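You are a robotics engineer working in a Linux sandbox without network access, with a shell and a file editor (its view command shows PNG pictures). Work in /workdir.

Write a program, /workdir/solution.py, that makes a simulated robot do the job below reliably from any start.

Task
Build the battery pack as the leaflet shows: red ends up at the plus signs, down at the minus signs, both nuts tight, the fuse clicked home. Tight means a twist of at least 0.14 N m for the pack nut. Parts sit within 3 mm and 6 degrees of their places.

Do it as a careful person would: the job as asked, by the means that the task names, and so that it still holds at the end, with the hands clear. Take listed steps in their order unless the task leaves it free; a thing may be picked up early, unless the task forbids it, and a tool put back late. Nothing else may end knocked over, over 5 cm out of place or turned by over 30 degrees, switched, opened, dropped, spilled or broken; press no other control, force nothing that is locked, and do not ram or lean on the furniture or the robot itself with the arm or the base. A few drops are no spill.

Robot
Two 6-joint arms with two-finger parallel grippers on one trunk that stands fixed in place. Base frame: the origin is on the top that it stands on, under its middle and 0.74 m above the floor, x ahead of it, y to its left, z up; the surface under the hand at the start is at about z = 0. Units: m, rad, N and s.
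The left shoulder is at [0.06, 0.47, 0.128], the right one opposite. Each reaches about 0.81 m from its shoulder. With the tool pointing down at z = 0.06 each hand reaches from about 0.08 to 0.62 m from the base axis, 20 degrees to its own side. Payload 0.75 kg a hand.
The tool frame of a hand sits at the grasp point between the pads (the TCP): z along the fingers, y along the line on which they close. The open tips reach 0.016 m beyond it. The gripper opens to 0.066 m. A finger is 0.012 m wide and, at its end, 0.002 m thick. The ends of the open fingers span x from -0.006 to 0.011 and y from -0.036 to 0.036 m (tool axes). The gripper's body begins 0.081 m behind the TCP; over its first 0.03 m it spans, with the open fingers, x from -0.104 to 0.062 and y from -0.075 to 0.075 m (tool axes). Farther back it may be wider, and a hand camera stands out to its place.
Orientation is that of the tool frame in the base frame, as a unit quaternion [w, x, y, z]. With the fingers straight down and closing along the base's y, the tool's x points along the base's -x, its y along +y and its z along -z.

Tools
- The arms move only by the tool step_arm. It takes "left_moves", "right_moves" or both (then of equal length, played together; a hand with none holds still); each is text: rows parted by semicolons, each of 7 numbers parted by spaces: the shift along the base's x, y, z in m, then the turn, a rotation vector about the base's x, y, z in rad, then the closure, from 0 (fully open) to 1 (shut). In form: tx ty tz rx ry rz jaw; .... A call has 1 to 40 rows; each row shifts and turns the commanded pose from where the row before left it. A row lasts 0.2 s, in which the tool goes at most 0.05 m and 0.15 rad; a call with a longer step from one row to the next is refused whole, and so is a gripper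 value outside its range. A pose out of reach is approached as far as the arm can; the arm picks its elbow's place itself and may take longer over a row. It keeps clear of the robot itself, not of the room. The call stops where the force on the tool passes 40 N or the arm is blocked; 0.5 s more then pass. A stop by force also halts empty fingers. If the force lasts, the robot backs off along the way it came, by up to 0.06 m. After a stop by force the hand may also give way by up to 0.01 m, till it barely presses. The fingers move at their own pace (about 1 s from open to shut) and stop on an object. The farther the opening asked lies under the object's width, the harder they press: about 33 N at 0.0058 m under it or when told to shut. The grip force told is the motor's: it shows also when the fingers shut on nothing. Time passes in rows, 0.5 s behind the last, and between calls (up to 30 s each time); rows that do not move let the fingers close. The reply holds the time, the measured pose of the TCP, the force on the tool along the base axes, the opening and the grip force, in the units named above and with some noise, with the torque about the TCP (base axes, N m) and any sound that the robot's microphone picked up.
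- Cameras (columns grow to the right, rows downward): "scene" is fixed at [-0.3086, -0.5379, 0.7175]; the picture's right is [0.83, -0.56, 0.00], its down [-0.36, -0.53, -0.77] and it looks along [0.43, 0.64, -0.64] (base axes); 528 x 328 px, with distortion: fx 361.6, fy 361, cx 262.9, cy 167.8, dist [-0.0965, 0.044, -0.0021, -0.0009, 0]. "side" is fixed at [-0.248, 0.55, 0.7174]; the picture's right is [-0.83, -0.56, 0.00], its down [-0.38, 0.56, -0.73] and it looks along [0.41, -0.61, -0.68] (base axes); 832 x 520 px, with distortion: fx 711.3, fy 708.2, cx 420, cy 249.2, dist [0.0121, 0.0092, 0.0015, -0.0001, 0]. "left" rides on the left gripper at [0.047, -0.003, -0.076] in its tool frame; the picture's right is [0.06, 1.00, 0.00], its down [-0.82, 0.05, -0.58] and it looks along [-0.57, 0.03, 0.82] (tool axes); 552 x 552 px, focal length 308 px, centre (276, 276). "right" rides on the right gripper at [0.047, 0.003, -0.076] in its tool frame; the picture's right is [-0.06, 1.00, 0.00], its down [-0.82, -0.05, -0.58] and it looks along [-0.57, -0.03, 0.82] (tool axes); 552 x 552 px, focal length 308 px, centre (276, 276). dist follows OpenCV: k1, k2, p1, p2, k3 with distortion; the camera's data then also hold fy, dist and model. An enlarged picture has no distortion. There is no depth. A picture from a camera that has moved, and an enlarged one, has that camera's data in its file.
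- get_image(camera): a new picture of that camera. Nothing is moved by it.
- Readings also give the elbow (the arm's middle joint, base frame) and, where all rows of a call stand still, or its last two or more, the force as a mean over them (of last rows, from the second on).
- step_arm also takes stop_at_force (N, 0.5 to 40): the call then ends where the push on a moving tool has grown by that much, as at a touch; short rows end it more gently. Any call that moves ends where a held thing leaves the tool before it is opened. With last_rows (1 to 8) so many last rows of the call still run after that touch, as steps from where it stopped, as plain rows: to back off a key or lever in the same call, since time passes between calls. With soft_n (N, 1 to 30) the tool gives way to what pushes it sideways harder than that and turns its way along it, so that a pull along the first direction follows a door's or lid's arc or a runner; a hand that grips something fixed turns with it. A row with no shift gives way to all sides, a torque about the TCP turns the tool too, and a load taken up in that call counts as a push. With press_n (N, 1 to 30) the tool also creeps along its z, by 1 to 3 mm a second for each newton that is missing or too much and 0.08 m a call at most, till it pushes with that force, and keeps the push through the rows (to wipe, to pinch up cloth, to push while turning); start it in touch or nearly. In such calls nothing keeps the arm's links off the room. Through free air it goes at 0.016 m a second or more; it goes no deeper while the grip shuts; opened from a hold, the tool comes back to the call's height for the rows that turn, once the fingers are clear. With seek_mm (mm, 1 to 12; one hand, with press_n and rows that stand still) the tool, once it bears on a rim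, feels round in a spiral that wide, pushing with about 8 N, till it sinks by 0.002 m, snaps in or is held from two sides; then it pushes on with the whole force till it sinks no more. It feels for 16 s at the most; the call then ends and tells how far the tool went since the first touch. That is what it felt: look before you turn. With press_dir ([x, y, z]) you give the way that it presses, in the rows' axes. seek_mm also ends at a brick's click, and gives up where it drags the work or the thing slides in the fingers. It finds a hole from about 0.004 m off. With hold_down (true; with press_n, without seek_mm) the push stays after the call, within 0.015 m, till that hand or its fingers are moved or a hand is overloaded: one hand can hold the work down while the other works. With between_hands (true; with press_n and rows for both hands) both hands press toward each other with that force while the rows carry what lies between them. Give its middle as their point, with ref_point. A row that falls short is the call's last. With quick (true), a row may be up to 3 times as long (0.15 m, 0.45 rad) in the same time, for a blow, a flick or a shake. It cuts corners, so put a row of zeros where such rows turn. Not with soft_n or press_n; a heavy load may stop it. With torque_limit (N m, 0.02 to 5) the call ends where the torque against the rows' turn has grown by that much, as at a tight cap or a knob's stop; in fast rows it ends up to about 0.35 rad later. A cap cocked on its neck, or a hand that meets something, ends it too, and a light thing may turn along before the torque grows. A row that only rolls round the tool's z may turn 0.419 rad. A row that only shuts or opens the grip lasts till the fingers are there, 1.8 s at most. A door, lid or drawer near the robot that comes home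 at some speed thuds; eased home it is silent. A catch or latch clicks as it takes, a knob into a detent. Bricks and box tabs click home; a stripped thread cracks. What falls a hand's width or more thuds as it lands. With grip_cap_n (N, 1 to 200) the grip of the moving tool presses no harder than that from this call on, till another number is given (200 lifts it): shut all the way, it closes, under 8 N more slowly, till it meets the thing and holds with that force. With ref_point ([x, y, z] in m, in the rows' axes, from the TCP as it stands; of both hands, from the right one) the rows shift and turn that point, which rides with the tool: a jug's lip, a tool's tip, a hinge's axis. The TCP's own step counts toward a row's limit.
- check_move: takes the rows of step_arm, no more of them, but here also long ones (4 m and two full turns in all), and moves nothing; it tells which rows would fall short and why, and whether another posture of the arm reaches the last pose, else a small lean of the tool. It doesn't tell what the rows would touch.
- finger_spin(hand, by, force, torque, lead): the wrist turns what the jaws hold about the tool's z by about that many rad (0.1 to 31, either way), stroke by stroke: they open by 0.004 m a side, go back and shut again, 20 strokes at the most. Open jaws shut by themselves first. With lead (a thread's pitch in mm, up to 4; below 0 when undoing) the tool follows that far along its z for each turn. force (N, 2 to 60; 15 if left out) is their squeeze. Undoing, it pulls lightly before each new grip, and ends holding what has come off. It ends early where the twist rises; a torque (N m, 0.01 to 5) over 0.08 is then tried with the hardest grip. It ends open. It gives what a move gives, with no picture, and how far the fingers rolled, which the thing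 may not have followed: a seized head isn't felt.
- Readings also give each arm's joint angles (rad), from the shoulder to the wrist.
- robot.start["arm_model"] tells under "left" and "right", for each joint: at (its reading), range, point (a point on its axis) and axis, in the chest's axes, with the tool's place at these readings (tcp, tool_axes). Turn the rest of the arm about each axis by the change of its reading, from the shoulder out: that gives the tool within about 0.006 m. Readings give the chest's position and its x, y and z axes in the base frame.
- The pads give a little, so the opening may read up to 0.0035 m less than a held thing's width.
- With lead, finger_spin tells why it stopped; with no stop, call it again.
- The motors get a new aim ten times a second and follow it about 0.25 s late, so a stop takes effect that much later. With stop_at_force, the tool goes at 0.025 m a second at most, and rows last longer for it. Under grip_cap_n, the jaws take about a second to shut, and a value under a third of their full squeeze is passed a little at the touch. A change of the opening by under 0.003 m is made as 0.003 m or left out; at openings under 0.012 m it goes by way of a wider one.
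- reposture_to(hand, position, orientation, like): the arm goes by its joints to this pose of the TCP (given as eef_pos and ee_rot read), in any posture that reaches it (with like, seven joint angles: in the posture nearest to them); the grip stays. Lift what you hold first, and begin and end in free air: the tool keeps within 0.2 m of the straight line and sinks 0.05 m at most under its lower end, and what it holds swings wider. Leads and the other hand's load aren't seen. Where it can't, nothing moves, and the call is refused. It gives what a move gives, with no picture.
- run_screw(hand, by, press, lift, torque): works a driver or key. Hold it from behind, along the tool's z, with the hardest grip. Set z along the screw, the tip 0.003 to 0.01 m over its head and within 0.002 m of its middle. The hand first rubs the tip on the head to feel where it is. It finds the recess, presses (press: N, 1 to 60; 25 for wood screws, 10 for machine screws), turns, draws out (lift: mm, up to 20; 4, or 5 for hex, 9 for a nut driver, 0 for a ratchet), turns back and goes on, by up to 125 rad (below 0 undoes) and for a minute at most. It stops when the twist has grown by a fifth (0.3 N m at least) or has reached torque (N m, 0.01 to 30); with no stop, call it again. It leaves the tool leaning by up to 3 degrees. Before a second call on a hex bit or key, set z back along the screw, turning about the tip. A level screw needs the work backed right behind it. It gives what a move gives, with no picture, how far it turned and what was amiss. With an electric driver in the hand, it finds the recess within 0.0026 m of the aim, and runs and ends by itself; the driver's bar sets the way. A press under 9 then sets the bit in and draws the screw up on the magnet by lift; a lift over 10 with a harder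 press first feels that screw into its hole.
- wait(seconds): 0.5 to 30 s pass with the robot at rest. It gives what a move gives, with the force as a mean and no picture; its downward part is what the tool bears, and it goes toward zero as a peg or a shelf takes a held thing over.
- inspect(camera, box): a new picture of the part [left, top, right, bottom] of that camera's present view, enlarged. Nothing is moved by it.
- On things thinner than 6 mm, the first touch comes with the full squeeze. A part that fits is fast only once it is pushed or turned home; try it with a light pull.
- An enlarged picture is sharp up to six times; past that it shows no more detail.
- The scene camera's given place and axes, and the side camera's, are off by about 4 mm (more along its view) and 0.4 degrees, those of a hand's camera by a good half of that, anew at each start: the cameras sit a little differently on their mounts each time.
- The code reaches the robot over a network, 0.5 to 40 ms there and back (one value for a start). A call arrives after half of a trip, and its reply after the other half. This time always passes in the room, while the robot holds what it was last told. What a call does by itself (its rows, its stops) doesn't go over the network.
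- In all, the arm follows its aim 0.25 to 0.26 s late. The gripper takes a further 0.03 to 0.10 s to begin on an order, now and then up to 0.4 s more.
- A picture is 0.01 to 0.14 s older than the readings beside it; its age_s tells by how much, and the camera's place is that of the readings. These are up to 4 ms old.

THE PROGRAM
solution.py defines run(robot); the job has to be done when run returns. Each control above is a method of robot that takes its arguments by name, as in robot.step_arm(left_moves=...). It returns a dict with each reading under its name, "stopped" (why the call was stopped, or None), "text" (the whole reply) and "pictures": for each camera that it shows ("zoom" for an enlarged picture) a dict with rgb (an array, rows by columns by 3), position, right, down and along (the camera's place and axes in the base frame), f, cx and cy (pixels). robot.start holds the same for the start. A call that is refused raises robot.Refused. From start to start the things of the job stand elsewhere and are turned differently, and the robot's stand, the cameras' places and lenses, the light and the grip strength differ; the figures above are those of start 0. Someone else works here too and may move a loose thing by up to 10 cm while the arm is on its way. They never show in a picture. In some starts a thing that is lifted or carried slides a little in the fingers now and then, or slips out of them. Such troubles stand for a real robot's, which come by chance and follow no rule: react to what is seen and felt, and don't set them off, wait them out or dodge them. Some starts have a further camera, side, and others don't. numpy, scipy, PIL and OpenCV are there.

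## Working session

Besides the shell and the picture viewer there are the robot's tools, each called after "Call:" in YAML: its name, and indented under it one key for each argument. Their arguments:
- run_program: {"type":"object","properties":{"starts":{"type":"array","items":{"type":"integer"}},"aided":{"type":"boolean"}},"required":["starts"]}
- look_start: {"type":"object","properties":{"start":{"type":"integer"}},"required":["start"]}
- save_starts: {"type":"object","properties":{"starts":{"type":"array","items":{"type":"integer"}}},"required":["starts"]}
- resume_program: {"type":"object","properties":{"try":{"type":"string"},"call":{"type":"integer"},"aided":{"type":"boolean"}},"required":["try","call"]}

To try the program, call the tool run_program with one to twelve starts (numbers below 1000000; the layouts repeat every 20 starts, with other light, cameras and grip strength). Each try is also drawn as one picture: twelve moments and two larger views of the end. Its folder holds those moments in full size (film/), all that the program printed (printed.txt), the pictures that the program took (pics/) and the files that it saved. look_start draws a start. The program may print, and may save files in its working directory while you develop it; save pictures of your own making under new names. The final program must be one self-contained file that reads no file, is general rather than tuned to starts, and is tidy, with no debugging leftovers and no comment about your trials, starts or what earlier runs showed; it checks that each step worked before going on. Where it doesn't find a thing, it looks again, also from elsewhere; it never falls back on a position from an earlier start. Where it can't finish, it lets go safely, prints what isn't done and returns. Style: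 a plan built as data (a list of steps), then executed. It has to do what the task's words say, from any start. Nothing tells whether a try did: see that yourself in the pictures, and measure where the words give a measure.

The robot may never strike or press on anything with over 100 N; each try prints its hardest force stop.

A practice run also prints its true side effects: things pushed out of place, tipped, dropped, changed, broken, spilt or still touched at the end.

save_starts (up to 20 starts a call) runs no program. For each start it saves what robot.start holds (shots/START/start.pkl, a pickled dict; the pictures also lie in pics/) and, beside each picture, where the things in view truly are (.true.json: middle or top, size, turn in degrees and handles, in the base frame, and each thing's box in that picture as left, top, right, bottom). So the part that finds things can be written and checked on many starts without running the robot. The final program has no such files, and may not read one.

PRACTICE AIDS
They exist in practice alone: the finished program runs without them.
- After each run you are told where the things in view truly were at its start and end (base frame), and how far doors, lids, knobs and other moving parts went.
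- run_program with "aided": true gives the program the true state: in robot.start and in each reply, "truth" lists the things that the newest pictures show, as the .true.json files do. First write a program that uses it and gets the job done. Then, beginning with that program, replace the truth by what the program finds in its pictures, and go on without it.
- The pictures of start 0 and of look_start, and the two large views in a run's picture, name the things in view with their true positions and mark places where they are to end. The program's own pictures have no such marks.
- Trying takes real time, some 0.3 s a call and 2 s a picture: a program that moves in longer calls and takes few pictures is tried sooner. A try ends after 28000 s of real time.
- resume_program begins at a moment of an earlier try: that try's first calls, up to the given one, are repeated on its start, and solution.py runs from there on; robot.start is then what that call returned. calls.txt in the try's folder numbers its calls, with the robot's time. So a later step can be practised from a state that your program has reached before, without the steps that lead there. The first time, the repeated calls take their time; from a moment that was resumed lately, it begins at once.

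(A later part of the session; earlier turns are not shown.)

```bash
cd /workdir/dev; cat src/b_shape.py; cat dv.py t71.py x_slip.py ed.py; ls ../runs | tail -30
```

```text
# ---------------------------------------------------------------- shapes: their edges, what they hide, their room

# A paint is a mix of red, green and blue that is higher on a surface than around it.
RED = (1.0, -0.6, -0.45)
GREEN = (-0.7, 1.0, -0.6)
BLUE = (-0.6, -0.5, 1.0)
ORANGE = (1.0, -0.1, -0.9)
YELLOW = (0.5, 0.3, -0.9)
RED_RIM = (1.0, -0.3, -0.3)
BLUE_RIM = (-0.4, 0.0, 1.0)
DARK = (-0.2, -0.5, -0.2)
WHITE = (0.5, -0.2, 0.3)
NOT_BLUE = (0.6, 0.4, -0.9)
NOT_GREEN = (0.7, -1.0, 0.15)
ANY = (0.0, 0.0, 0.0)
NO_EDGE = np.zeros((0, 12))


def minus(paint):
    return tuple(-c for c in paint)


def straight_edge(a, b, inward, paint, gap):
    """Rows of point, tangent, inward direction and paint."""
    a, b = np.array(a, float), np.array(b, float)
    count = max(1, int(round(norm(b - a) / gap)))
    points = a + np.outer((np.arange(count) + 0.5) / count, b - a)
    return np.hstack([points, np.tile(np.r_[unit(b - a), inward, paint], (count, 1))])


def round_edge(x, y, z, radius, paint, gap):
    count = max(12, int(round(2 * np.pi * radius / gap)))
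    turn = (np.arange(count) + 0.5) * 2 * np.pi / count
    out = np.c_[np.cos(turn), np.sin(turn), np.zeros(count)]
    return np.hstack([out * radius + (x, y, z), np.cross(EZ, out), -out, np.tile(paint, (count, 1))])


class Mark:
    """Edges without a body: they show wherever nothing hides them, and only to an eye that they face squarely enough."""

    solid = False

    def __init__(self, rows, facing=None, squarely=0.2):
        self.rows, self.facing, self.squarely = rows, facing, squarely

    def edges(self, eye):
        faces = self.facing is None or unit(eye - self.rows[0, :3]) @ self.facing > self.squarely
        return self.rows if faces else NO_EDGE


class Solid:
    """The convex hull of some corners (mm). Without foot, the edges that it stands on, in its shadow, are left out."""

    solid = True

    def __init__(self, corners, paint=None, gap=3.0, foot=True):
        hull = ConvexHull(np.array(corners) * MM)
        self.corners, self.triangles = hull.points, hull.points[hull.simplices]
        self.faces = np.unique(hull.equations.round(9), axis=0)
        rims = [np.zeros((0, 18))]
        for i, j in ((i, j) for i, near in enumerate(hull.neighbors) for j in near if paint and i < j):
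            one, other = hull.equations[[i, j], :3]
            if norm(one - other) > 1e-6 and (foot or one[2] + other[2] > -1e-6):
                ends = hull.points[np.intersect1d(hull.simplices[i], hull.simplices[j])]
                rows = straight_edge(*ends, -one - other, paint, gap * MM)
                rims.append(np.hstack([rows, np.tile(np.r_[one, other], (len(rows), 1))]))
        self.rims = np.vstack(rims)

    def edges(self, eye):
        one, other = (np.sum((eye - self.rims[:, :3]) * self.rims[:, k:k + 3], axis=1) > 0 for k in (12, 15))
        return self.rims[one != other, :12]

    def hides(self, points, eye):
        height = points @ self.faces[:, :3].T + self.faces[:, 3] + 1e-4
        rate = (eye - points) @ self.faces[:, :3].T
        cross = -height / np.where(np.abs(rate) < 1e-12, 1e-12, rate)
        return np.where(rate < 0, cross, 0).max(1) < np.where(rate >= 0, cross, 1).min(1)

    def distance(self, points):
        return (points @ self.faces[:, :3].T + self.faces[:, 3]).max(1)

    def skin(self, gap):
        points = []
        for triangle in self.triangles:
            count = int(np.linalg.norm(triangle - np.roll(triangle, 1, axis=0), axis=1).max() / gap) + 1
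            shares = [(i, j, count - i - j) for i in range(count + 1) for j in range(count + 1 - i)]
            points.append(np.array(shares) @ triangle / count)
        points = np.vstack([self.corners, *points])
        return points[np.unique((points / gap).round(), axis=0, return_index=True)[1]]


class Rod:
    """A cylinder along the part's z (mm); ends names the ends whose outline shows."""

    solid = True

    def __init__(self, x, y, zs, radius, paint=None, ends=(0, 1), gap=2.0):
        self.at, self.zs, self.radius = np.array([x, y]) * MM, np.array(zs) * MM, radius * MM
        self.paint, self.ends, self.gap = paint, ends, gap * MM
        self.corners = np.array(list(itertools.product((x - radius, x + radius), (y - radius, y + radius), zs))) * MM

    def edges(self, eye):
        if self.paint is None:
            return NO_EDGE
        rows, to_eye = [NO_EDGE], eye[:2] - self.at
        if norm(to_eye) > 1.3 * self.radius:
            for side in (-1, 1):
                turn = np.arctan2(to_eye[1], to_eye[0]) + side * np.arccos(self.radius / norm(to_eye))
                out = np.array([np.cos(turn), np.sin(turn)])
                ends = [np.r_[self.at + self.radius * out, z] for z in self.zs]
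                rows.append(straight_edge(*ends, np.r_[-out, 0], self.paint, self.gap))
        for end in self.ends:
            ring = round_edge(*self.at, self.zs[end], self.radius, self.paint, self.gap)
            wall_shows = np.sum((ring[:, :3] - eye) * ring[:, 6:9], axis=1) > 0
            face_shows = (eye[2] - self.zs[end]) * (2 * end - 1) > 0
            ring[:, 8] = 1 - 2 * end
            rows.append(ring[wall_shows != face_shows])
        return np.vstack(rows)

    def hides(self, points, eye):
        way, off = eye - points, points[:, :2] - self.at
        way[np.abs(way) < 1e-9] = 1e-9
        a, b = np.sum(way[:, :2] ** 2, axis=1), np.sum(way[:, :2] * off, axis=1)
        root = b * b - a * (np.sum(off ** 2, axis=1) - (self.radius - 1e-4) ** 2)
        half = np.sqrt(np.maximum(root, 0))
        z0, z1 = (self.zs[0] + 1e-4 - points[:, 2]) / way[:, 2], (self.zs[1] - 1e-4 - points[:, 2]) / way[:, 2]
        enter = np.maximum.reduce([(-b - half) / a, np.minimum(z0, z1), np.zeros(len(a))])
        leave = np.minimum.reduce([(-b + half) / a, np.maximum(z0, z1), np.ones(len(a))])
        return (root > 0) & (enter < leave)

    def distance(self, points):
        out = np.linalg.norm(points[:, :2] - self.at, axis=1) - self.radius
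        return np.maximum.reduce([out, self.zs[0] - points[:, 2], points[:, 2] - self.zs[1]])

    def skin(self, gap):
        levels = np.linspace(*self.zs, int(np.ptp(self.zs) / gap) + 2)
        return np.vstack([round_edge(*self.at, z, self.radius, ANY, gap)[:, :3] for z in levels])


def box(xs, ys, zs, *look, **more):
    return Solid(list(itertools.product(xs, ys, zs)), *look, **more)


def bevelled(xs, ys, zs, bevel, *look, **more):
    spans = np.array([xs, ys, zs], float)
    return Solid([corner for axis in np.eye(3)
                  for corner in itertools.product(*(spans + np.outer(1 - axis, (bevel, -bevel))))], *look, **more)


def disc(x, y, z, radius, paint, gap=2.0):
    return Mark(round_edge(x * MM, y * MM, z * MM, radius * MM, paint, gap * MM))


def band(z, radius, paint):
    """A border round a cylinder, with the paint above it."""
    rows = round_edge(0, 0, z * MM, radius * MM, paint, 1.5 * MM)
    rows[:, 6:9] = EZ
    return Mark(rows)


def polygon(corners, paint, gap, *facing):
    corners = np.array(corners) * MM
    return Mark(np.vstack([straight_edge(a, b, unit(corners.mean(0) - (a + b) / 2), paint, gap * MM)
                           for a, b in zip(corners, np.roll(corners, -1, axis=0))]), *facing)


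def patch(xs, ys, z, paint, gap=2.0):
    return polygon([(xs[0], ys[0], z), (xs[1], ys[0], z), (xs[1], ys[1], z), (xs[0], ys[1], z)], paint, gap)


class Shape:
    """Pieces in one frame."""

    def __init__(self, *pieces):
        self.pieces, self.solids = pieces, [piece for piece in pieces if piece.solid]
        self.corners = np.vstack([piece.corners for piece in self.solids] or [np.zeros(3)])
        self.middle = (self.corners.min(0) + self.corners.max(0)) / 2
        self.radius = np.linalg.norm(self.corners - self.middle, axis=1).max()

    def edges(self, eye):
        rows = np.vstack([piece.edges(eye) for piece in self.pieces])
        return rows[~self.hides(rows[:, :3], eye)]

    def hides(self, points, eye):
        hidden, way = np.zeros(len(points), bool), points - eye
        off = np.linalg.norm(np.cross(way, self.middle - eye), axis=1)
        near = np.flatnonzero(off <= self.radius * np.linalg.norm(way, axis=1))
        for piece in self.solids if len(near) else ():
            hidden[near] |= piece.hides(points[near], eye)
        return hidden

    def distance(self, points):
        """How far each point is from the shape, at the least."""
        distance = np.linalg.norm(points - self.middle, axis=1) - self.radius
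        near = np.flatnonzero(distance < 0.03)
        if len(near):
            distance[near] = np.min([piece.distance(points[near]) for piece in self.solids], axis=0)
        return distance

    def skin(self, gap):
        return np.vstack([piece.skin(gap) for piece in self.solids])


class Placed:
    """A shape as a piece of another one; unless it is shown, it only hides things and takes room."""

    solid = True

    def __init__(self, shape, T, shown):
        self.shape, self.pose, self.back, self.shown = shape, T, inv(T), shown
        self.corners = apply(T, shape.corners)

    def edges(self, eye):
        if not self.shown:
            return NO_EDGE
        rows, turn = self.shape.edges(apply(self.back, eye)), self.back[:3, :3]
        return np.hstack([apply(self.pose, rows[:, :3]), rows[:, 3:6] @ turn, rows[:, 6:9] @ turn, rows[:, 9:]])

    def hides(self, points, eye):
        return self.shape.hides(apply(self.back, points), apply(self.back, eye))

    def distance(self, points):
        return self.shape.distance(apply(self.back, points))
import glob,pickle,re,sys
def trace(*a): print(*a)
def keep(*a,**k): pass
for _f in sorted(glob.glob('/workdir/dev/src/*.py')): exec(open(_f).read())
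np.set_printoptions(precision=2, suppress=True, linewidth=200)
def logs(prefix): return [(d.split('/')[-1],pickle.load(open(d+'/log.pkl','rb'))) for d in sorted(glob.glob('/workdir/runs/'+prefix+'*')) if glob.glob(d+'/log.pkl') and d.split('/')[-1]>='009']
def kept(prefix,label):
    out=[]
    for name,L in logs(prefix):
        for v in L['views']:
            if re.search(label,v['label']):
                rgb=cv2.imdecode(np.frombuffer(v['rgb'],np.uint8),1)[:,:,::-1]
                V=View(dict(rgb=rgb,f=v['f'],cx=v['cx'],cy=v['cy']),v['camera'])
                r=[c['reply'] for c in L['calls'][:v['n']] if 'left_gripper_width' in c['reply']]
                if len(v['cover'])>=2 and r:
                    ws=[r[-1][s+'_gripper_width'] for s in('left','right')]
                    V.cover=[(Hand.at(w).cover if norm((T-V.camera)[:3,3])<0.1 else Hand.at(w).shape,T) for w,T in zip(ws,v['cover'][:2])]
                V.name,V.n,V.label,V.T,V.rec,V.truth=name,v['n'],v['label'],v['items'][0][0] if v['items'] else None,v,L['calls'][v['n']-1]['reply'].get('truth')
                out.append(V)
    return out
def refine_dims(make,p0,items,spread=(9,9,9,5,5,5),prior=1.0,rounds=4):
    """items: [view,T]; joint fit of the dims p and all poses"""
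    p=np.array(p0,float); items=[[v,T] for v,T in items]
    for it in range(rounds):
        S=make(*p); H=np.diag(np.ones(len(p))/np.square(prior)); g=-H@(p-p0); tot=[]
        for item in items:
            v=item[0]; F=fit(v,S,item[1],spread,reaches=(4,3,2,2)); T=item[1]=F.pose; tot.append(F.share)
            P,px,n,gap=find_edges(v,S,T,3); ok=np.isfinite(gap); P,px,n,gap=P[ok],px[ok],n[ok],gap[ok]
            moved=P+1e-6*np.concatenate([np.eye(3)[:,None]+0*P,np.cross(np.eye(3)[:,None],P)])
            A=1e6*np.sum((v.project(apply(T,moved))-px)*n,axis=2).T; B=[]
            for k in range(len(p)):
                q=p.copy(); q[k]+=0.01; S2=make(*q); P2=np.vstack([pc.edges(apply(inv(T),v.camera[:3,3])) for pc in S2.pieces])[:,:3]
                P2=P2[np.argmin(np.linalg.norm(P[:,None]-P2,axis=2),axis=1)]; d=np.sum((v.project(apply(T,P2))-px)*n,axis=1)/0.01
                B.append(np.where(np.linalg.norm(P2-P,axis=1)<5e-5,d,0))
            B=np.array(B).T; w=1/(1+(gap/1.2)**2)**2/4
            AA=A.T@(w[:,None]*A)+np.diag(1/(np.array(spread)*np.repeat([MM,DEG],3))**2); AB=A.T@(w[:,None]*B); K=np.linalg.solve(AA,AB)
            H+=B.T@(w[:,None]*B)-AB.T@K; g+=B.T@(w*gap)-K.T@(A.T@(w*gap))
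        p+=np.linalg.solve(H,g); print(p,'sd',np.sqrt(np.diag(np.linalg.inv(H))),'share',np.mean(tot).round(3))
    return p,items
def sheet(items,cols=4,w=450):
    out=[]
    for v,pairs in items:
        im=v.rgb.astype(np.uint8)[:,:,::-1].copy(); k=w/max(im.shape[:2]); im=cv2.resize(im,None,fx=k,fy=k,interpolation=cv2.INTER_AREA if k<1 else cv2.INTER_CUBIC)
        for S,T in pairs:
            P,px,n,f=find_edges(v,S,T,2)
            for p,ff in zip(px,f): cv2.circle(im,tuple(((p+.5)*k*16-8).astype(int)),14,(0,255,255) if abs(ff)<1 else (255,0,255),-1,cv2.LINE_AA,4)
        o=np.zeros((w,w,3),np.uint8); o[:im.shape[0],:im.shape[1]]=im[:w,:w]
        for c,t in(((0,0,0),3),((0,255,255),1)): cv2.putText(o,f"{getattr(v,'name','')} {getattr(v,'n','')}",(3,14),0,.5,c,t)
        out.append(o)
    while len(out)%cols: out.append(np.zeros((w,w,3),np.uint8))
    cv2.imwrite('/workdir/dev/t.png',np.vstack([np.hstack(out[i:i+cols]) for i in range(0,len(out),cols)]))
import io
def state(run,step,robot=None):
    name,L=logs(run)[0]; K=[*WHITE_THINGS,HOLDER,*LOOSE]
    class U(pickle.Unpickler):
        def persistent_load(s,p): return robot if p=='robot' else NUT_SEATS[p[1]] if p[0]=='seat' else globals()[p[1]] if p[0]=='class' else K[p[1]] if p[0]=='kind' else K[p[1]].grasps[p[2]]
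    return U(io.BytesIO(L['states'][step][1])).load()[0]
from dv import *
V=[]
for run,label,lo,hi in eval(sys.argv[1]):
    V+=[v for v in kept(run,label) if lo<=v.n<=hi]
K={k.name:k for k in (HOLDER,*LOOSE)}; out=[]
for v in V:
    im=v.rgb.astype(np.uint8)[:,:,::-1].copy(); w=int(sys.argv[3]) if len(sys.argv)>3 else 380; k=w/im.shape[0]; im=cv2.resize(im,(w,w),interpolation=cv2.INTER_AREA)
    for T,(P,px,n,f) in v.rec['items']:
        for p,ff in zip(px,f): cv2.circle(im,tuple(((p+.5)*k*16-8).astype(int)),12,(0,255,255) if abs(ff)<1 else (255,0,255),-1,cv2.LINE_AA,4)
    for c,t in(((0,0,0),3),((0,255,255),1)): cv2.putText(im,f"{v.name[4:]} {v.n} {v.label}",(3,14),0,.5,c,t)
    out.append(im)
cols=int(sys.argv[2]) if len(sys.argv)>2 else 5
while len(out)%cols: out.append(0*out[0])
cv2.imwrite('t.png',np.vstack([np.hstack(out[i:i+cols]) for i in range(0,len(out),cols)]))
# forced slips: each start lets one cell, one nut, the fuse and sometimes the plate or board fall once, soon after the lift
_pick0 = Handler.pick
def _pick(self, thing, arm, grasp):
    _pick0(self, thing, arm, grasp)
    todo = _LOG.setdefault('todo', None)
    if todo is None:
        rng = np.random.default_rng(int(abs(self.robot.start['left_eef_pos'][0]) * 1e6) + 5)
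        todo = _LOG['todo'] = dict(rng=rng, cell=rng.integers(0, 6), nut=rng.integers(0, 2), fuse=0, plate=rng.integers(0, 3), board=rng.integers(0, 3))
    name = str(thing)
    if name in todo:
        todo[name] -= 1
        if todo[name] == -1:
            rng = todo['rng']
            if rng.random() < 0.6:
                T = raised(arm.tool, rng.uniform(0.02, 0.09)); T[:2, 3] += rng.uniform(0, 0.6) * (self.holder.pose - T)[:2, 3]
                with contextlib.suppress(Blocked): self.travel(arm, T)
            trace('FORCED SLIP', name, thing.pose[:3, 3] / MM)
            arm.load = None; self.set_jaw(arm, min(OPENING, grasp.width + 0.012)); arm.load = thing; self.set_jaw(arm, 0)
Handler.pick = _pick
import glob
def sub(old,new,count=1):
    hits=[f for f in sorted(glob.glob('/workdir/dev/src/*.py'))+['/workdir/dev/hook.py'] if old in open(f).read()]
    assert len(hits)==1,(hits,old[:60]); s=open(hits[0]).read(); assert count==0 or s.count(old)==count,(s.count(old),old[:60]); open(hits[0],'w').write(s.replace(old,new))
def redo(start,end,new):
    """replace from the text start up to (not including) the text end"""
    hits=[f for f in sorted(glob.glob('/workdir/dev/src/*.py')) if start in open(f).read()]
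    assert len(hits)==1,(hits,start); s=open(hits[0]).read(); assert s.count(start)==1,start; i=s.index(start); j=s.index(end,i+len(start)) if end else len(s); open(hits[0],'w').write(s[:i]+new+s[j:])
027_start3
027_start4
027_start8
028_start13
028_start17
028_start4
029_start0
029_start1
029_start10
029_start12
029_start15
029_start16
029_start2
029_start5
029_start6
029_start7
029_start8
029_start9
030_start20
030_start21
030_start23
030_start25
030_start26
030_start27
030_start28
030_start29
030_start30
030_start31
030_start35
030_start38
```

```bash
cd /workdir/runs; for s in 29 35 27 23; do echo "== $s"; grep -v "steer\| try\|>>" 030_start$s/trace.txt | grep "TROUBLE\|FORCED\|examine\|aside\|holder to\|==== step 1[0-9]\|hand over" | cut -c1-200 | tail -22; done
```

```text
== 29
[287   651] aside board [ 360.  -280.     3.2]
[300   682] FORCED SLIP plate [318.04 -87.97  73.4 ]
[302   684] TROUBLE the plate slipped out of the fingers
[320   737]   examine plate 0.978 [324.72 -88.61  17.5 ] [ 0.15 -0.01  0.99] [(' plate', [316, -89, 13], -89.0, 9)]
[349   783] ==== step 10 put on the board
[384   838] ==== step 11 put on a nut
[419   893] ==== step 12 run a nut down
[461   978] ==== step 13 put on a nut
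[469   997] FORCED SLIP nut [225.14 -45.95 127.59]
[471   999] TROUBLE the nut slipped out of the fingers
[489  1058]   examine nut 0.723 [209.99 -35.52  11.79] [-1.   -0.05 -0.  ] [('ck nut', [210, -33, 10], 93.0, 90), ('ck nut', [291, -7, 91], 14.0, 0)]
[489  1058] TROUBLE no nut can be picked up
[507  1121]   examine nut 0.625 [210.25 -35.45  10.22] [-1.   -0.08  0.  ] [('ck nut', [210, -33, 10], 93.0, 90), ('ck nut', [291, -7, 91], 14.0, 0)]
[507  1121] TROUBLE no nut can be picked up
[525  1185]   examine nut 0.658 [209.67 -35.47  12.11] [-1.   -0.06 -0.  ] [('ck nut', [210, -33, 10], 93.0, 90), ('ck nut', [291, -7, 91], 14.0, 0)]
[525  1185] TROUBLE no nut can be picked up
[543  1249]   examine nut 0.625 [209.65 -35.6   12.44] [-1.   -0.06 -0.01] [('ck nut', [210, -33, 10], 93.0, 90), ('ck nut', [291, -7, 91], 14.0, 0)]
[543  1249] TROUBLE no nut can be picked up
[561  1313]   examine nut 0.625 [211.81 -33.05   2.88] [-1.   -0.03 -0.  ] [('ck nut', [210, -33, 10], 93.0, 90), ('ck nut', [291, -7, 91], 14.0, 0)]
[561  1313] TROUBLE no nut can be picked up
[579  1378]   examine nut 0.658 [209.73 -35.45  12.13] [-1.   -0.06 -0.01] [('ck nut', [210, -33, 10], 93.0, 90), ('ck nut', [291, -7, 91], 14.0, 0)]
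[579  1378] TROUBLE no nut can be picked up
== 35
[145   354] TROUBLE the cell slipped out of the fingers
[163   412]   examine cell 0.675 [238.05 251.81   9.55] [-0.49 -0.87  0.  ] [('holder', [242, -10, 47], 17.0, 0), ('k cell', [238, 2, 42], -157.0, 0), ('k cell', [234, 253, 13], -29.0, 90), ('k cell',
[165   417]   examine cell 0.657 [289.07 364.16  12.03] [-0.17  0.98 -0.11] [('holder', [242, -10, 47], 17.0, 0), ('k cell', [238, 2, 42], -157.0, 0), ('k cell', [234, 253, 13], -29.0, 90), ('k cell',
[167   422]   examine cell 0.611 [330.38 348.96  32.06] [0. 0. 1.] [('holder', [242, -10, 47], 17.0, 0), ('k cell', [238, 2, 42], -157.0, 0), ('k cell', [234, 253, 13], -29.0, 90), ('k cell', [215, -5
[174   440] hand over [ 97.95  42.7  170.74] [ 0.42 -0.91  0.  ] [ 100.69    5.13  141.61 -139.34   63.57   38.93] [ 60.15  13.08 129.02 119.06  69.29 -12.53]
[209   510]   examine cell 0.668 [238.1  252.36   9.44] [-0.49 -0.87  0.  ] [('holder', [242, -9, 47], 17.0, 0), ('k cell', [238, 2, 42], -156.0, 0), ('k cell', [234, 253, 13], -29.0, 90), ('k cell', 
[211   516]   examine cell 0.682 [289.28 364.35  11.37] [-0.17  0.98 -0.14] [('holder', [242, -9, 47], 17.0, 0), ('k cell', [238, 2, 42], -156.0, 0), ('k cell', [234, 253, 13], -29.0, 90), ('k cell', 
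[219   533] hand over [114.23   2.18 158.43] [ 0.52 -0.5  -0.69] [  97.82    7.28  106.77  -52.28   47.99 -110.42] [ 68.07   1.98 110.47  47.76  44.25  14.63]
[253   600]   examine cell 0.675 [237.69 251.92   9.43] [-0.49 -0.87  0.  ] [('holder', [242, -9, 47], 17.0, 0), ('k cell', [239, 2, 42], -156.0, 0), ('k cell', [234, 253, 13], -29.0, 90), ('k cell', 
[255   606]   examine cell 0.642 [289.48 364.24  11.77] [-0.16  0.98 -0.14] [('holder', [242, -9, 47], 17.0, 0), ('k cell', [239, 2, 42], -156.0, 0), ('k cell', [234, 253, 13], -29.0, 90), ('k cell', 
[262   625] hand over [256.04  20.14 138.54] [-0.7  -0.51 -0.5 ] [ 46.06  31.36  81.07  59.21  85.48 101.56] [ 58.4    4.68 107.02  40.47  34.81 -13.53]
[294   687]   examine cell 0.668 [237.8  252.21   9.16] [-0.49 -0.87  0.  ] [('holder', [242, -9, 47], 17.0, 0), ('k cell', [239, 2, 42], -156.0, 0), ('k cell', [234, 253, 13], -29.0, 90), ('k cell', 
[301   706] hand over [229.89  18.28 157.03] [ 0.22 -0.45 -0.87] [70.7   7.18 99.92 -4.64 43.18  8.25] [ 48.1   13.27 103.79  69.95  57.99 -14.98]
[364   806] ==== step 10 put on the board
[373   831] FORCED SLIP board [188.74 -54.49 113.53]
[375   833] TROUBLE the board slipped out of the fingers
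[426  1037] TROUBLE no board can be picked up
[477  1245] TROUBLE no board can be picked up
[528  1445] TROUBLE no board can be picked up
[579  1651] TROUBLE no board can be picked up
[630  1812] TROUBLE no board can be picked up
[681  1992] TROUBLE no board can be picked up
== 27
[575  1316] FORCED SLIP nut [252.44 -67.63  46.87]
[577  1319] TROUBLE the nut slipped out of the fingers
[595  1360]   examine nut 0.814 [252.11 -67.61  17.61] [ 0. -0.  1.] [('ck nut', [246, -67, 11], 29.0, 0), ('ck nut', [176, -125, 9], -89.0, 27)]
[632  1415] ==== step 12 run a nut down
[672  1496] ==== step 13 put on a nut
[701  1533] ==== step 14 run a nut down
[735  1607] ==== step 15 tighten the second nut
[877  1811] ==== step 16 tighten the first nut
[993  1975] ==== step 17 push in the fuse
[1001  1988] FORCED SLIP fuse [240.46 -99.18 105.86]
[1003  1991] TROUBLE the fuse slipped out of the fingers
[1015  2008] holder to [250.  20.] 161.341 from [257.96  24.46] 146.341
[1033  2044]   examine fuse 0.821 [263.48 -99.82   8.06] [ 0.92 -0.02  0.38] [('e fuse', [247, -98, 6], -92.0, 90)]
[1044  2060] hand over [240.36   6.78 187.29] [ 0.11  0.27 -0.96] [69.49 18.53 74.39 -0.57 70.1   4.7 ] [ 44.43  22.85 111.94 103.96  76.34 -46.47]
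[1045  2064] TROUBLE no way is clear for the left hand
[1056  2083] aside fuse [  80.  -180.     2.5]
[1067  2107]   examine fuse 0.821 [  79.19 -180.74    4.8 ] [0.77 0.54 0.33] [('e fuse', [64, -185, 2], -56.0, 90)]
[1074  2124] hand over [263.27   0.03 161.8 ] [-0.71  0.5  -0.49] [ 46.96  34.19  71.82  59.63  88.84 107.62] [  58.4     4.68  107.02   40.47   34.81 -103.53]
[1078  2141] TROUBLE the left arm does not reach
[1091  2165] hand over [245.14  -8.14 161.64] [-0.29  0.91 -0.28] [ 48.93  14.81 113.22  95.85  55.57  86.01] [52.21 12.58 96.21 48.05 57.73 50.32]
[1127  2225] ==== step 18 take the hands away
[1128  2229] ==== step 19 end
== 23
[524  1201]   examine nut 0.788 [ 205.29 -203.17   14.06] [-0.05 -0.27  0.96] [('ck nut', [224, -32, 90], 156.0, 0), ('ck nut', [209, -205, 11], 83.0, 0)]
[532  1221] FORCED SLIP nut [ 198.8  -134.46   80.25]
[534  1223] TROUBLE the nut slipped out of the fingers
[554  1289]   examine nut 0.827 [ 196.25 -132.83   15.56] [-0.  0.  1.] [('ck nut', [224, -32, 90], 156.0, 0), ('ck nut', [202, -134, 11], 77.0, 0)]
[583  1332] ==== step 14 run a nut down
[618  1407] ==== step 15 tighten the second nut
[756  1609] ==== step 16 tighten the first nut
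[877  1777] ==== step 17 push in the fuse
[885  1791] FORCED SLIP fuse [ 131.05 -176.95   75.97]
[887  1793] TROUBLE the fuse slipped out of the fingers
[901  1815] holder to [240.  20.] 153.529 from [195.03  14.86] 108.529
[920  1851]   examine fuse None [176.06   2.14  23.9 ] [-0. -0.  1.] [('e fuse', [38, -177, 2], -92.0, 90)]
[920  1851] TROUBLE the fuse is not where it was
[940  1895]   examine fuse 0.82 [  42.   -177.53    1.87] [ 1.   -0.03 -0.  ] [('e fuse', [38, -177, 2], -92.0, 90)]
[947  1911] hand over [149.14   7.9  161.58] [-0.85  0.16 -0.5 ] [ 59.84  36.1   68.15  55.73  99.01 102.72] [ 88.16  -2.42 115.8  -35.42  28.68   3.79]
[952  1926] TROUBLE the left arm does not reach
[965  1950] TROUBLE the fuse cannot be handed over
[976  1971] aside fuse [  20.  -200.     2.5]
[987  1995]   examine fuse 0.85 [  16.43 -196.13    1.15] [-1.    0.01  0.  ] [('e fuse', [32, -196, 2], 89.0, 90)]
[994  2011] hand over [191.96   4.6  183.18] [-0.64  0.3  -0.71] [ 58.01  27.75  70.05  44.32  89.36 -10.52] [ 51.45  17.49 121.45 110.56  72.99  -7.05]
[1032  2078] ==== step 18 take the hands away
[1033  2086] ==== step 19 end
```

```bash
cd /workdir/dev; cat src/d_body.py; sed -n 1,112p src/a_geom.py
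```

```text
# ---------------------------------------------------------------- the robot's body

JOINTS = [0, 1, 3, 4, 5, 6]
LOWEST = np.array([-3.0, -1.75, 0.1, -2.88, 0.33, -2.88])
HIGHEST = np.array([3.0, 1.16, 3.04, 2.88, 2.05, 2.88])
UPPER_ARM, FOREARM, HAND = np.array([0.05955, 0, 0.3]), 0.3, 0.1997
TRUNK_FOOT, TRUNK_WAY = np.array([0, 0, 0.11]), unit(np.array([-0.3, 0, 0.39]))
OPENING = 0.066
TIP = 0.016
PAD_MIDDLE = 0.0034
STAND_OFF = 0.04
MOUNTS = {"left": nudge([0.047, -0.003, -0.076, -0.49044, -0.46129, 1.45982]),
          "right": nudge([0.047, 0.003, -0.076, -0.46907, -0.49763, 1.57467])}


def about_y(angle):
    c, s = np.cos(angle), np.sin(angle)
    return np.array([[c, 0, s], [0, 1, 0], [-s, 0, c]])


def about_z(angle):
    c, s = np.cos(angle), np.sin(angle)
    return np.array([[c, -s, 0], [s, c, 0], [0, 0, 1]])


class Chain:
    """Kinematics of one arm: waist, shoulder, elbow, forearm roll, wrist pitch, wrist roll."""

    def __init__(self, side):
        self.sign = 1 if side == "left" else -1
        self.shoulder = np.array([0.06, 0.47 * self.sign, 0.128])

    def frames(self, q):
        """The tool's pose, and a point on each joint's axis with that axis."""
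        upper = about_z(-self.sign * q[0]) @ about_y(q[1])
        fore = upper @ about_y(q[2])
        hand = fore @ about_z(-self.sign * q[3]) @ about_y(q[4])
        elbow = self.shoulder + upper @ UPPER_ARM
        wrist = elbow + FOREARM * fore[:, 2]
        points = np.array([self.shoulder, self.shoulder, elbow, wrist, wrist, wrist])
        axes = np.array([-self.sign * EZ, upper[:, 1], upper[:, 1], -self.sign * fore[:, 2], hand[:, 1],
                         -self.sign * hand[:, 2]])
        return pose(wrist + HAND * hand[:, 2], hand @ about_z(-self.sign * q[5])), points, axes

    def tool(self, q):
        return self.frames(q)[0]

    def jacobian(self, q, point=(0, 0, 0)):
        T, points, axes = self.frames(q)
        return np.vstack([np.cross(axes, apply(T, point) - points).T, axes.T])

    def solve(self, T):
        """The joint angles for this pose, with the elbow up and the wrist bent forward, or None."""
        wrist = T[:3, 3] - HAND * T[:3, 2] - self.shoulder
        upper, bend = norm(UPPER_ARM), np.arctan2(UPPER_ARM[0], UPPER_ARM[2])
        cosine = (wrist @ wrist - upper ** 2 - FOREARM ** 2) / (2 * upper * FOREARM)
        if abs(cosine) > 0.96:
            return None
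        heading, fold = np.arctan2(wrist[1], wrist[0]), np.arccos(cosine)
        lift = np.arctan2(norm(wrist[:2]), wrist[2]) - np.arctan2(FOREARM * np.sin(fold), upper + FOREARM * cosine)
        rest = (about_z(heading) @ about_y(lift + fold)).T @ T[:3, :3]
        first, pitch = np.arctan2(rest[1, 2], rest[0, 2]), np.arccos(np.clip(rest[2, 2], -1, 1))
        last = yaw_of((about_z(first) @ about_y(pitch)).T @ rest)
        q = np.array([-self.sign * heading, lift - bend, fold + bend, -self.sign * first, pitch, -self.sign * last])
        return q if np.all((q > LOWEST) & (q < HIGHEST)) and (wrist[0] > 0.08 or self.clears_trunk(q)) else None

    def clears_trunk(self, q):
        """Tells if the forearm keeps its distance from the robot's own leaning trunk."""
        forearm = np.linspace(*self.frames(q)[1][2:4], 12)
        return np.linalg.norm(np.cross(forearm - TRUNK_FOOT, TRUNK_WAY), axis=1).min() > 0.115

    def gravity(self, q):
        """A rough measure of the weight's torque on each joint (N m)."""
        T, points, axes = self.frames(q)
        masses = ((0.7, (points[1] + points[2]) / 2, 2), (0.7, (points[2] + points[3]) / 2, 3),
                  (0.7, apply(T, (0, 0, -0.12)), 6))
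        return sum(np.sum(np.cross(at - points, -9.81 * mass * EZ) * axes, axis=1) * (np.arange(6) < carriers)
                   for mass, at, carriers in masses)

    def strain(self, q):
        """How awkward a posture is: it grows near the ends of the joints' ranges and of the arm's reach."""
        spare = np.minimum(q - LOWEST, HIGHEST - q)
        return float(np.sum(np.clip(1 - spare / 0.3, 0, 1) ** 2) + np.clip((1.2 - q[2]) / 0.5, 0, 2) ** 2)


def finger_corners(width):
    """The corners of the three lengths of each finger (mm, tool frame)."""
    levels = ((16, -2, 9, 0, 2.5), (-14, -13.5, 15, 2.7, 15.5), (-38, -19, 20, 5.5, 28), (-81, -25, 28, 7, 42))
    rings = [[(x, y, z) for x in (x0, x1) for y in (y0, y1)] for z, x0, x1, y0, y1 in levels]
    return [(np.array(a + b) + (0, width / MM / 2, 0)) * (1, side, 1)
            for side in (-1, 1) for a, b in zip(rings, rings[1:])]


PALM = [box((-40, 40), (-75, 75), (-120, -81)), box((-108, -40), (-24, 24), (-150, -81)),
        box((35, 65), (-15, 15), (-110, -68)), box((-40, 40), (-40, 40), (-230, -120))]


class Hand:
    """A hand at one opening: its shape, what its fingers hide, and its skin with the room that each point needs."""

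    made = {}

    def __init__(self, width):
        fingers = [Solid(corners) for corners in finger_corners(width)]
        self.shape = Shape(*fingers, *PALM)
        self.cover = Shape(*(Solid(c + 1.2 * np.sign(c - c.mean(0))) for c in finger_corners(width)))
        self.skin = np.vstack([piece.skin(gap * MM) for piece, gap in zip(self.shape.solids, (2.5, 5, 8) * 2 + (10,) * 4)])
        self.room = np.clip(0.08 * (0.006 - self.skin[:, 2]), 0, 0.008)

    @classmethod
    def at(cls, width):
        key = int(round(width / MM))
        if key not in cls.made:
            cls.made[key] = cls(key * MM)
        return cls.made[key]


def finger_edges(width):
    """The edges of the finger ends that a hand's camera sees against whatever lies behind."""
    rows = []
    for side in (-1, 1):
        near, far, back, outer, root = ((x * MM, side * (width / 2 + y * MM), z * MM) for x, y, z in (
            (8.4, 0, 16), (-1.5, 0, 16), (-12.7, 3.2, -14), (8.4, 2.06, 16), (14.4, 14.9, -14)))
        rows += [straight_edge(near, far, -EZ, DARK, 0.7 * MM), straight_edge(far, back, EX + side * EY, DARK, 1.5 * MM),
                 straight_edge(outer, root, -EX - EZ, DARK, 1.5 * MM)]
    return Shape(Mark(np.vstack(rows)))
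import contextlib
import copy
import itertools

import cv2
import numpy as np
from scipy.spatial import ConvexHull
from scipy.spatial.transform import Rotation

MM = 1e-3
DEG = np.pi / 180
EX, EY, EZ = np.eye(3)


# ---------------------------------------------------------------- geometry

def rot(vector):
    return cv2.Rodrigues(np.array(vector, float))[0]


def rotvec(matrix):
    return Rotation.from_matrix(matrix).as_rotvec()


def pose(position=(0, 0, 0), matrix=np.eye(3)):
    T = np.eye(4)
    T[:3, :3], T[:3, 3] = matrix, position
    return T


def flat(x, y, z=0.0, yaw=0.0):
    return pose((x, y, z), rot(yaw * EZ))


def inv(T):
    return pose(-T[:3, :3].T @ T[:3, 3], T[:3, :3].T)


def apply(T, points):
    return np.asarray(points, float) @ T[:3, :3].T + T[:3, 3]


def nudge(six):
    return pose(six[:3], rot(six[3:]))


def six_of(T):
    return np.r_[T[:3, 3], rotvec(T[:3, :3])]


def gap_between(A, B):
    """The shift and the turn, along the base's axes, that take pose A to pose B."""
    return np.r_[B[:3, 3] - A[:3, 3], rotvec(B[:3, :3] @ A[:3, :3].T)]


def within(shifts, turns):
    """A tolerance, given in mm and degrees."""
    return np.r_[np.array(shifts) * MM, np.array(turns) * DEG]


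def twists(T, points, axes):
    """How a frame shifts and turns, along its own axes, when it is turned about each of these lines."""
    return np.vstack([T[:3, :3].T @ np.cross(axes, T[:3, 3] - points).T, T[:3, :3].T @ np.transpose(axes)])


def carried(T):
    """How a frame at T shifts and turns, along its own axes, with a nudge of the frame that carries it."""
    return np.hstack([np.vstack([T[:3, :3].T, np.zeros((3, 3))]), twists(T, np.zeros(3), np.eye(3))])


def shifted(T, shift):
    return pose(T[:3, 3] + shift, T[:3, :3])


def unit(v):
    return np.asarray(v, float) / max(np.linalg.norm(v), 1e-12)


def norm(v):
    return float(np.linalg.norm(v))


def wrap(angle):
    return (angle + np.pi) % (2 * np.pi) - np.pi


def yaw_of(T):
    return float(np.arctan2(T[1, 0], T[0, 0]))


def angle_between(a, b):
    return float(np.arccos(np.clip(unit(a) @ unit(b), -1, 1)))


def swing(a, b):
    """The least rotation that takes direction a to direction b."""
    axis = np.cross(a, b)
    if norm(axis) < 1e-9:
        axis = np.cross(a, EX if abs(unit(a)[0]) < 0.9 else EY)
    return rot(unit(axis) * angle_between(a, b))


def between(A, B, share):
    turn = rotvec(B[:3, :3] @ A[:3, :3].T)
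    return pose(A[:3, 3] + share * (B[:3, 3] - A[:3, 3]), rot(share * turn) @ A[:3, :3])


def fingers_down(yaw):
    """Tool axes with the fingers down and the hand's camera looking along yaw."""
    return rot(yaw * EZ) @ np.diag([-1.0, 1.0, -1.0])
```

```bash
cd /workdir/runs; ls 030_start35 030_start35/film | head -40; grep -v "steer\| try\|>>" 030_start35/trace.txt | sed -n '/step 10/,$p' | cut -c1-220 | head -30; tail -5 030_start35/printed.txt; cd ../dev; python t71.py "[('030_start35','survey',376,430)]" 5 380
```

```text
030_start35:
calls.txt
film
film.png
log.pkl
pics
printed.txt
solution.py
trace.txt

030_start35/film:
00_0s.png
01_54s.png
02_119s.png
03_203s.png
04_309s.png
05_481s.png
06_672s.png
07_933s.png
08_1215s.png
09_1515s.png
10_1785s.png
11_2003s.png
[364   806] ==== step 10 put on the board
[364   806] pick board right [130.19 -99.7    9.95] yaw -140.212
[366   817]   sight board 0.723 201 moved [-1.43 -1.04  1.56  0.31  0.37 -0.06] [ 128.76 -100.73   11.51]
[371   826]   closed on board right 0.029 [-0.67 -0.9  -0.62 -0.06  0.36  0.15]
[373   831] FORCED SLIP board [188.74 -54.49 113.53]
[375   833] TROUBLE the board slipped out of the fingers
[389   883]   sight holder 0.881 406 moved [-1.04  0.68 -0.69 -0.07  0.05 -0.11] [241.7   -9.17  -0.37]
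[390   883]   sight board 0.138 40 moved [ 1.32  3.68  7.07  2.   -2.14  0.9 ] [243.02  -5.32  88.7 ]
[426  1037] TROUBLE no board can be picked up
[440  1091]   sight holder 0.91 386 moved [-1.37  0.61 -0.24  0.08  0.06  0.05] [241.59  -9.48  -0.09]
[441  1091]   sight board 0.101 29 moved [ 0.26  0.56  4.6   0.52 -0.28 -0.09] [241.81  -8.92  86.51]
[477  1245] TROUBLE no board can be picked up
[491  1295]   sight holder 0.845 360 moved [-0.92  0.98 -0.51  0.04  0.06 -0.09] [241.68  -9.27  -0.22]
[492  1295]   sight board 0.07 20 moved [ 0.45 -0.36  4.   -0.06  3.31  0.46] [242.12  -9.58  85.78]
[528  1445] TROUBLE no board can be picked up
[542  1499]   sight holder 0.909 388 moved [-0.84  0.81 -0.14 -0.02  0.01 -0.16] [241.89  -9.25   0.07]
[543  1499]   sight board 0.099 29 moved [-0.51  0.23  7.6  -0.11  1.69  0.15] [241.28  -8.9   89.67]
[579  1651] TROUBLE no board can be picked up
[593  1693]   sight holder 0.84 358 moved [-1.03  0.75 -0.48 -0.02  0.02 -0.08] [241.52  -9.53  -0.38]
[594  1693]   sight board 0.08 23 moved [ 0.1  -0.1   0.24 -0.01  0.09  0.49] [241.62  -9.52  81.86]
[630  1812] TROUBLE no board can be picked up
[644  1856]   sight holder 0.925 395 moved [-0.81  0.51 -0.34 -0.01 -0.08 -0.13] [241.49  -9.44  -0.1 ]
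[645  1856]   sight board 0.104 30 moved [ 0.21  0.6   3.57  0.43  2.55 -0.01] [241.59  -8.68  85.46]
[681  1992] TROUBLE no board can be picked up
[685  2003] real 5304.992 cpu 1034.104
Trouble while trying to put on the board: no board can be picked up.
Trouble while trying to put on the board: no board can be picked up.
Trouble while trying to put on the board: no board can be picked up.
Trouble while trying to put on the board: no board can be picked up.
Not done: put on the board; put on a nut; run a nut down; put on a nut; run a nut down; tighten the second nut; tighten the first nut; push in the fuse; take the hands away.
```

View /workdir/dev/t.png

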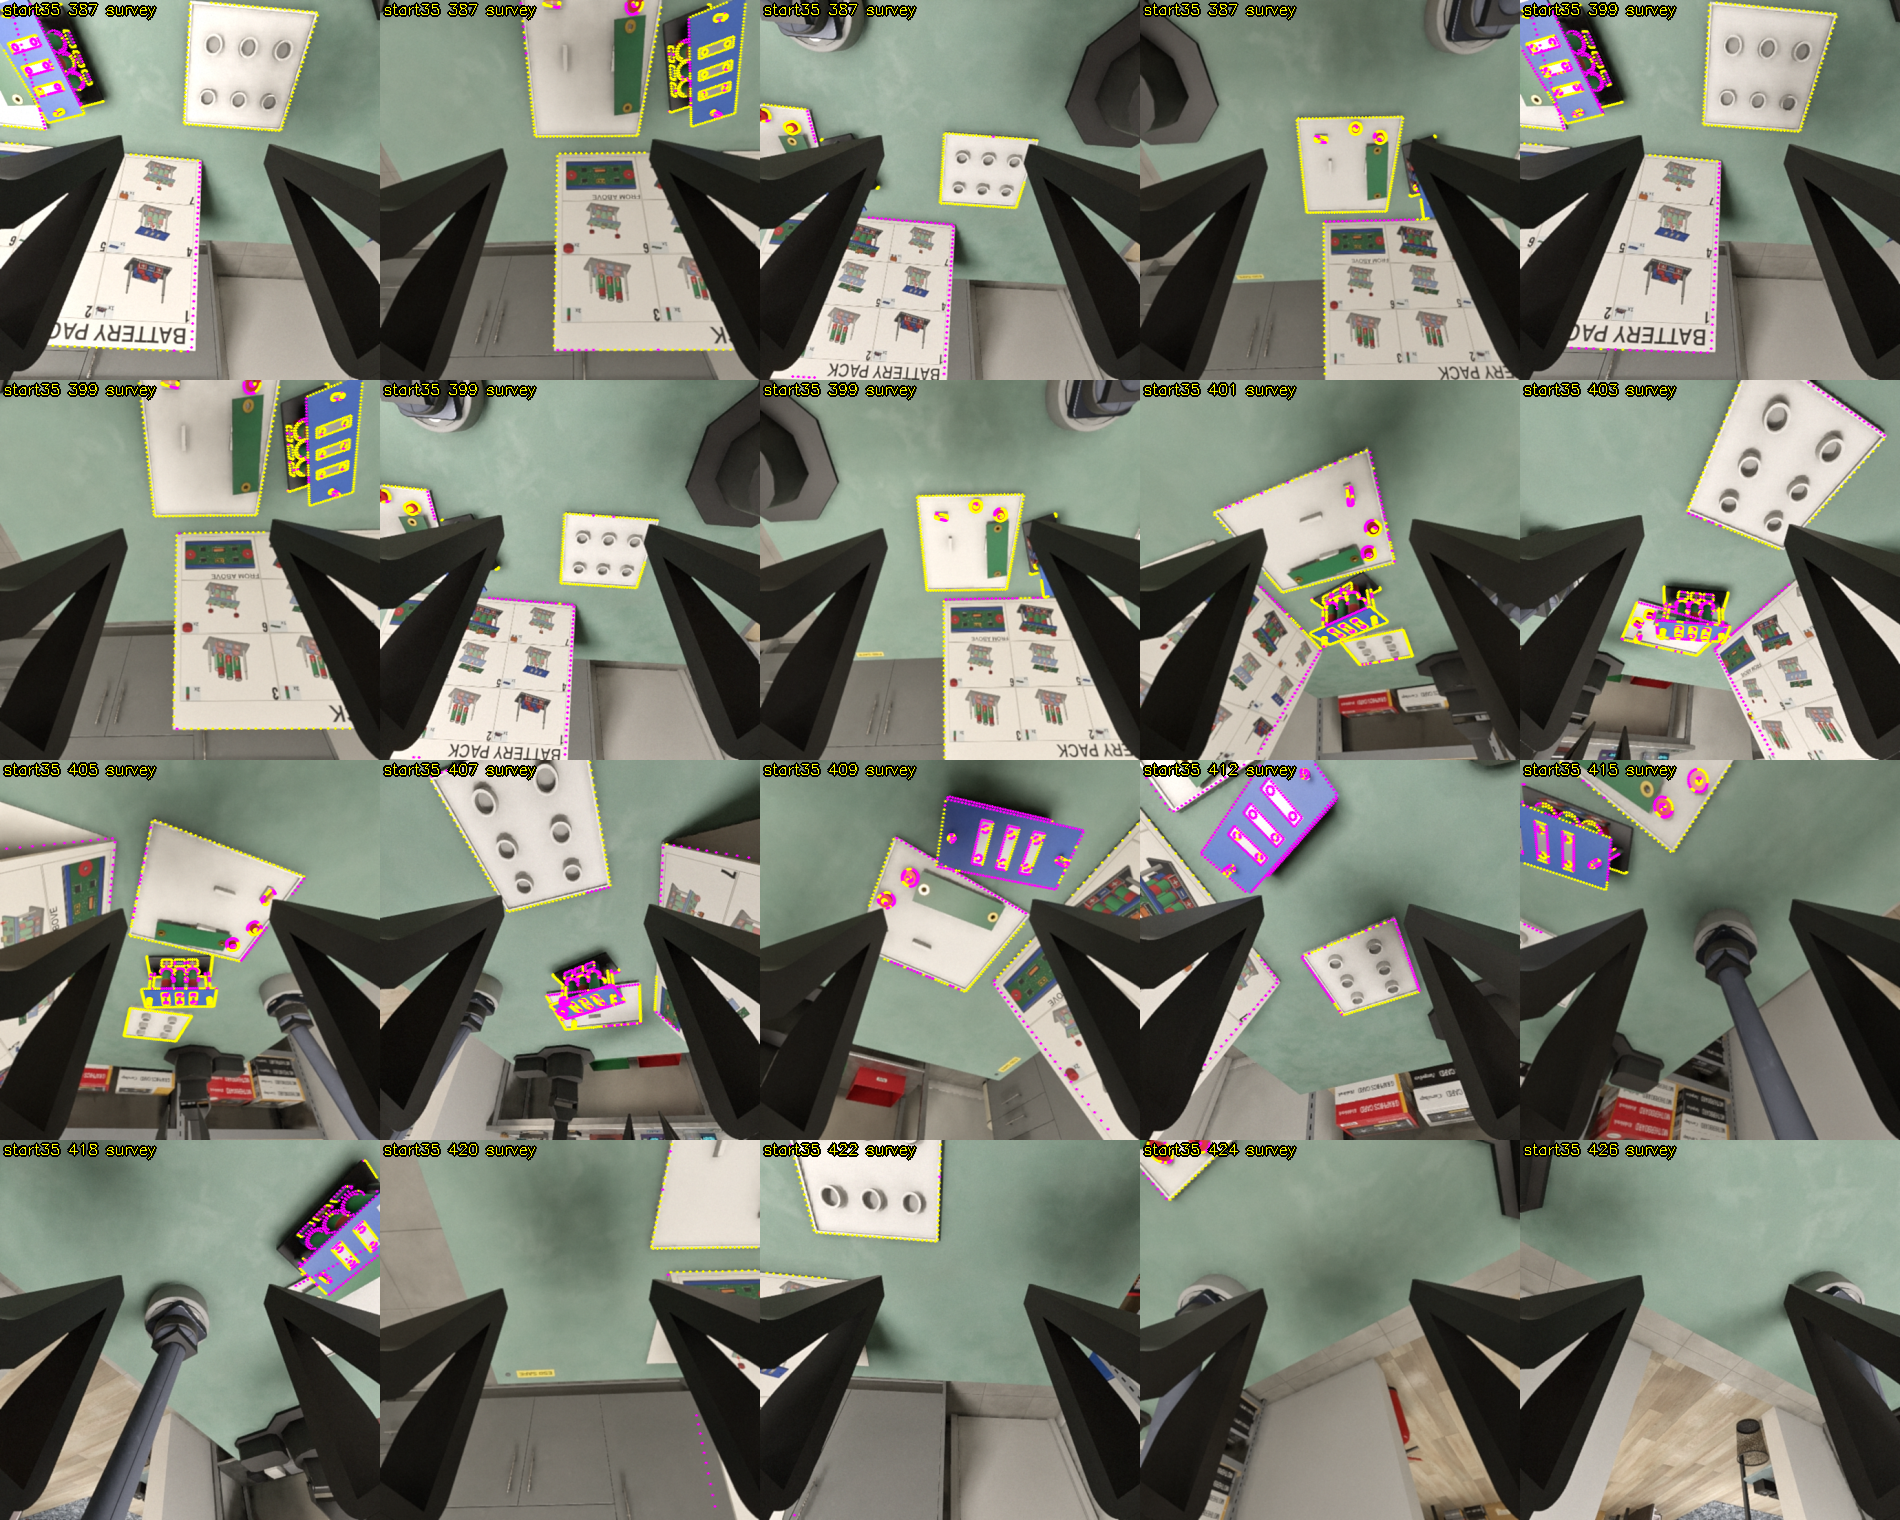

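```bash
cd /workdir/dev; python t71.py "[('030_start29','examine',480,580),('030_start29','survey',480,486)]" 5 380; grep -v "steer\| try\|>>" ../runs/030_start29/trace.txt | sed -n '/step 13/,$p' | cut -c1-220 | head -16
```

```text
[461   978] ==== step 13 put on a nut
[461   978] pick nut right [208.05 -84.37  14.77] yaw -89.98
[463   986]   sight nut 0.908 69 moved [ -0.02  -0.37   2.19 -15.05   0.73  -0.71] [208.04 -84.74  16.95]
[467   993]   closed on nut right 0.018 [ 0.53 -0.03 -0.32 -0.37 -0.22 -0.04]
[469   997] FORCED SLIP nut [225.14 -45.95 127.59]
[471   999] TROUBLE the nut slipped out of the fingers
[485  1049]   sight holder 0.808 329 moved [ 1.39  0.09 -0.95  0.02 -0.09  0.04] [249.12   9.57  -0.34]
[486  1049]   sight nut 0.171 13 moved [-6.34 -2.2  -2.67 -0.07  0.82  0.  ] [193.48  25.28  91.74]
[489  1058]   examine nut 0.723 [209.99 -35.52  11.79] [-1.   -0.05 -0.  ] [('ck nut', [210, -33, 10], 93.0, 90), ('ck nut', [291, -7, 91], 14.0, 0)]
[489  1058] TROUBLE no nut can be picked up
[503  1113]   sight holder 0.726 284 moved [ 0.11 -0.39 -1.02 -0.19  0.23 -0.07] [248.51   9.26  -0.36]
[504  1113]   sight nut 0.0 0 moved [ -0.69   7.11 -15.48   4.46   0.57   0.01] [198.98  34.7   79.07]
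[507  1121]   examine nut 0.625 [210.25 -35.45  10.22] [-1.   -0.08  0.  ] [('ck nut', [210, -33, 10], 93.0, 90), ('ck nut', [291, -7, 91], 14.0, 0)]
[507  1121] TROUBLE no nut can be picked up
[521  1177]   sight holder 0.769 326 moved [ 0.64  1.35 -0.65  0.18  0.1   0.11] [249.02  10.53  -0.08]
[522  1177]   sight nut 0.0 0 moved [-2.82  2.58  2.38  0.04  0.11  0.  ] [197.11  30.7   97.21]
```

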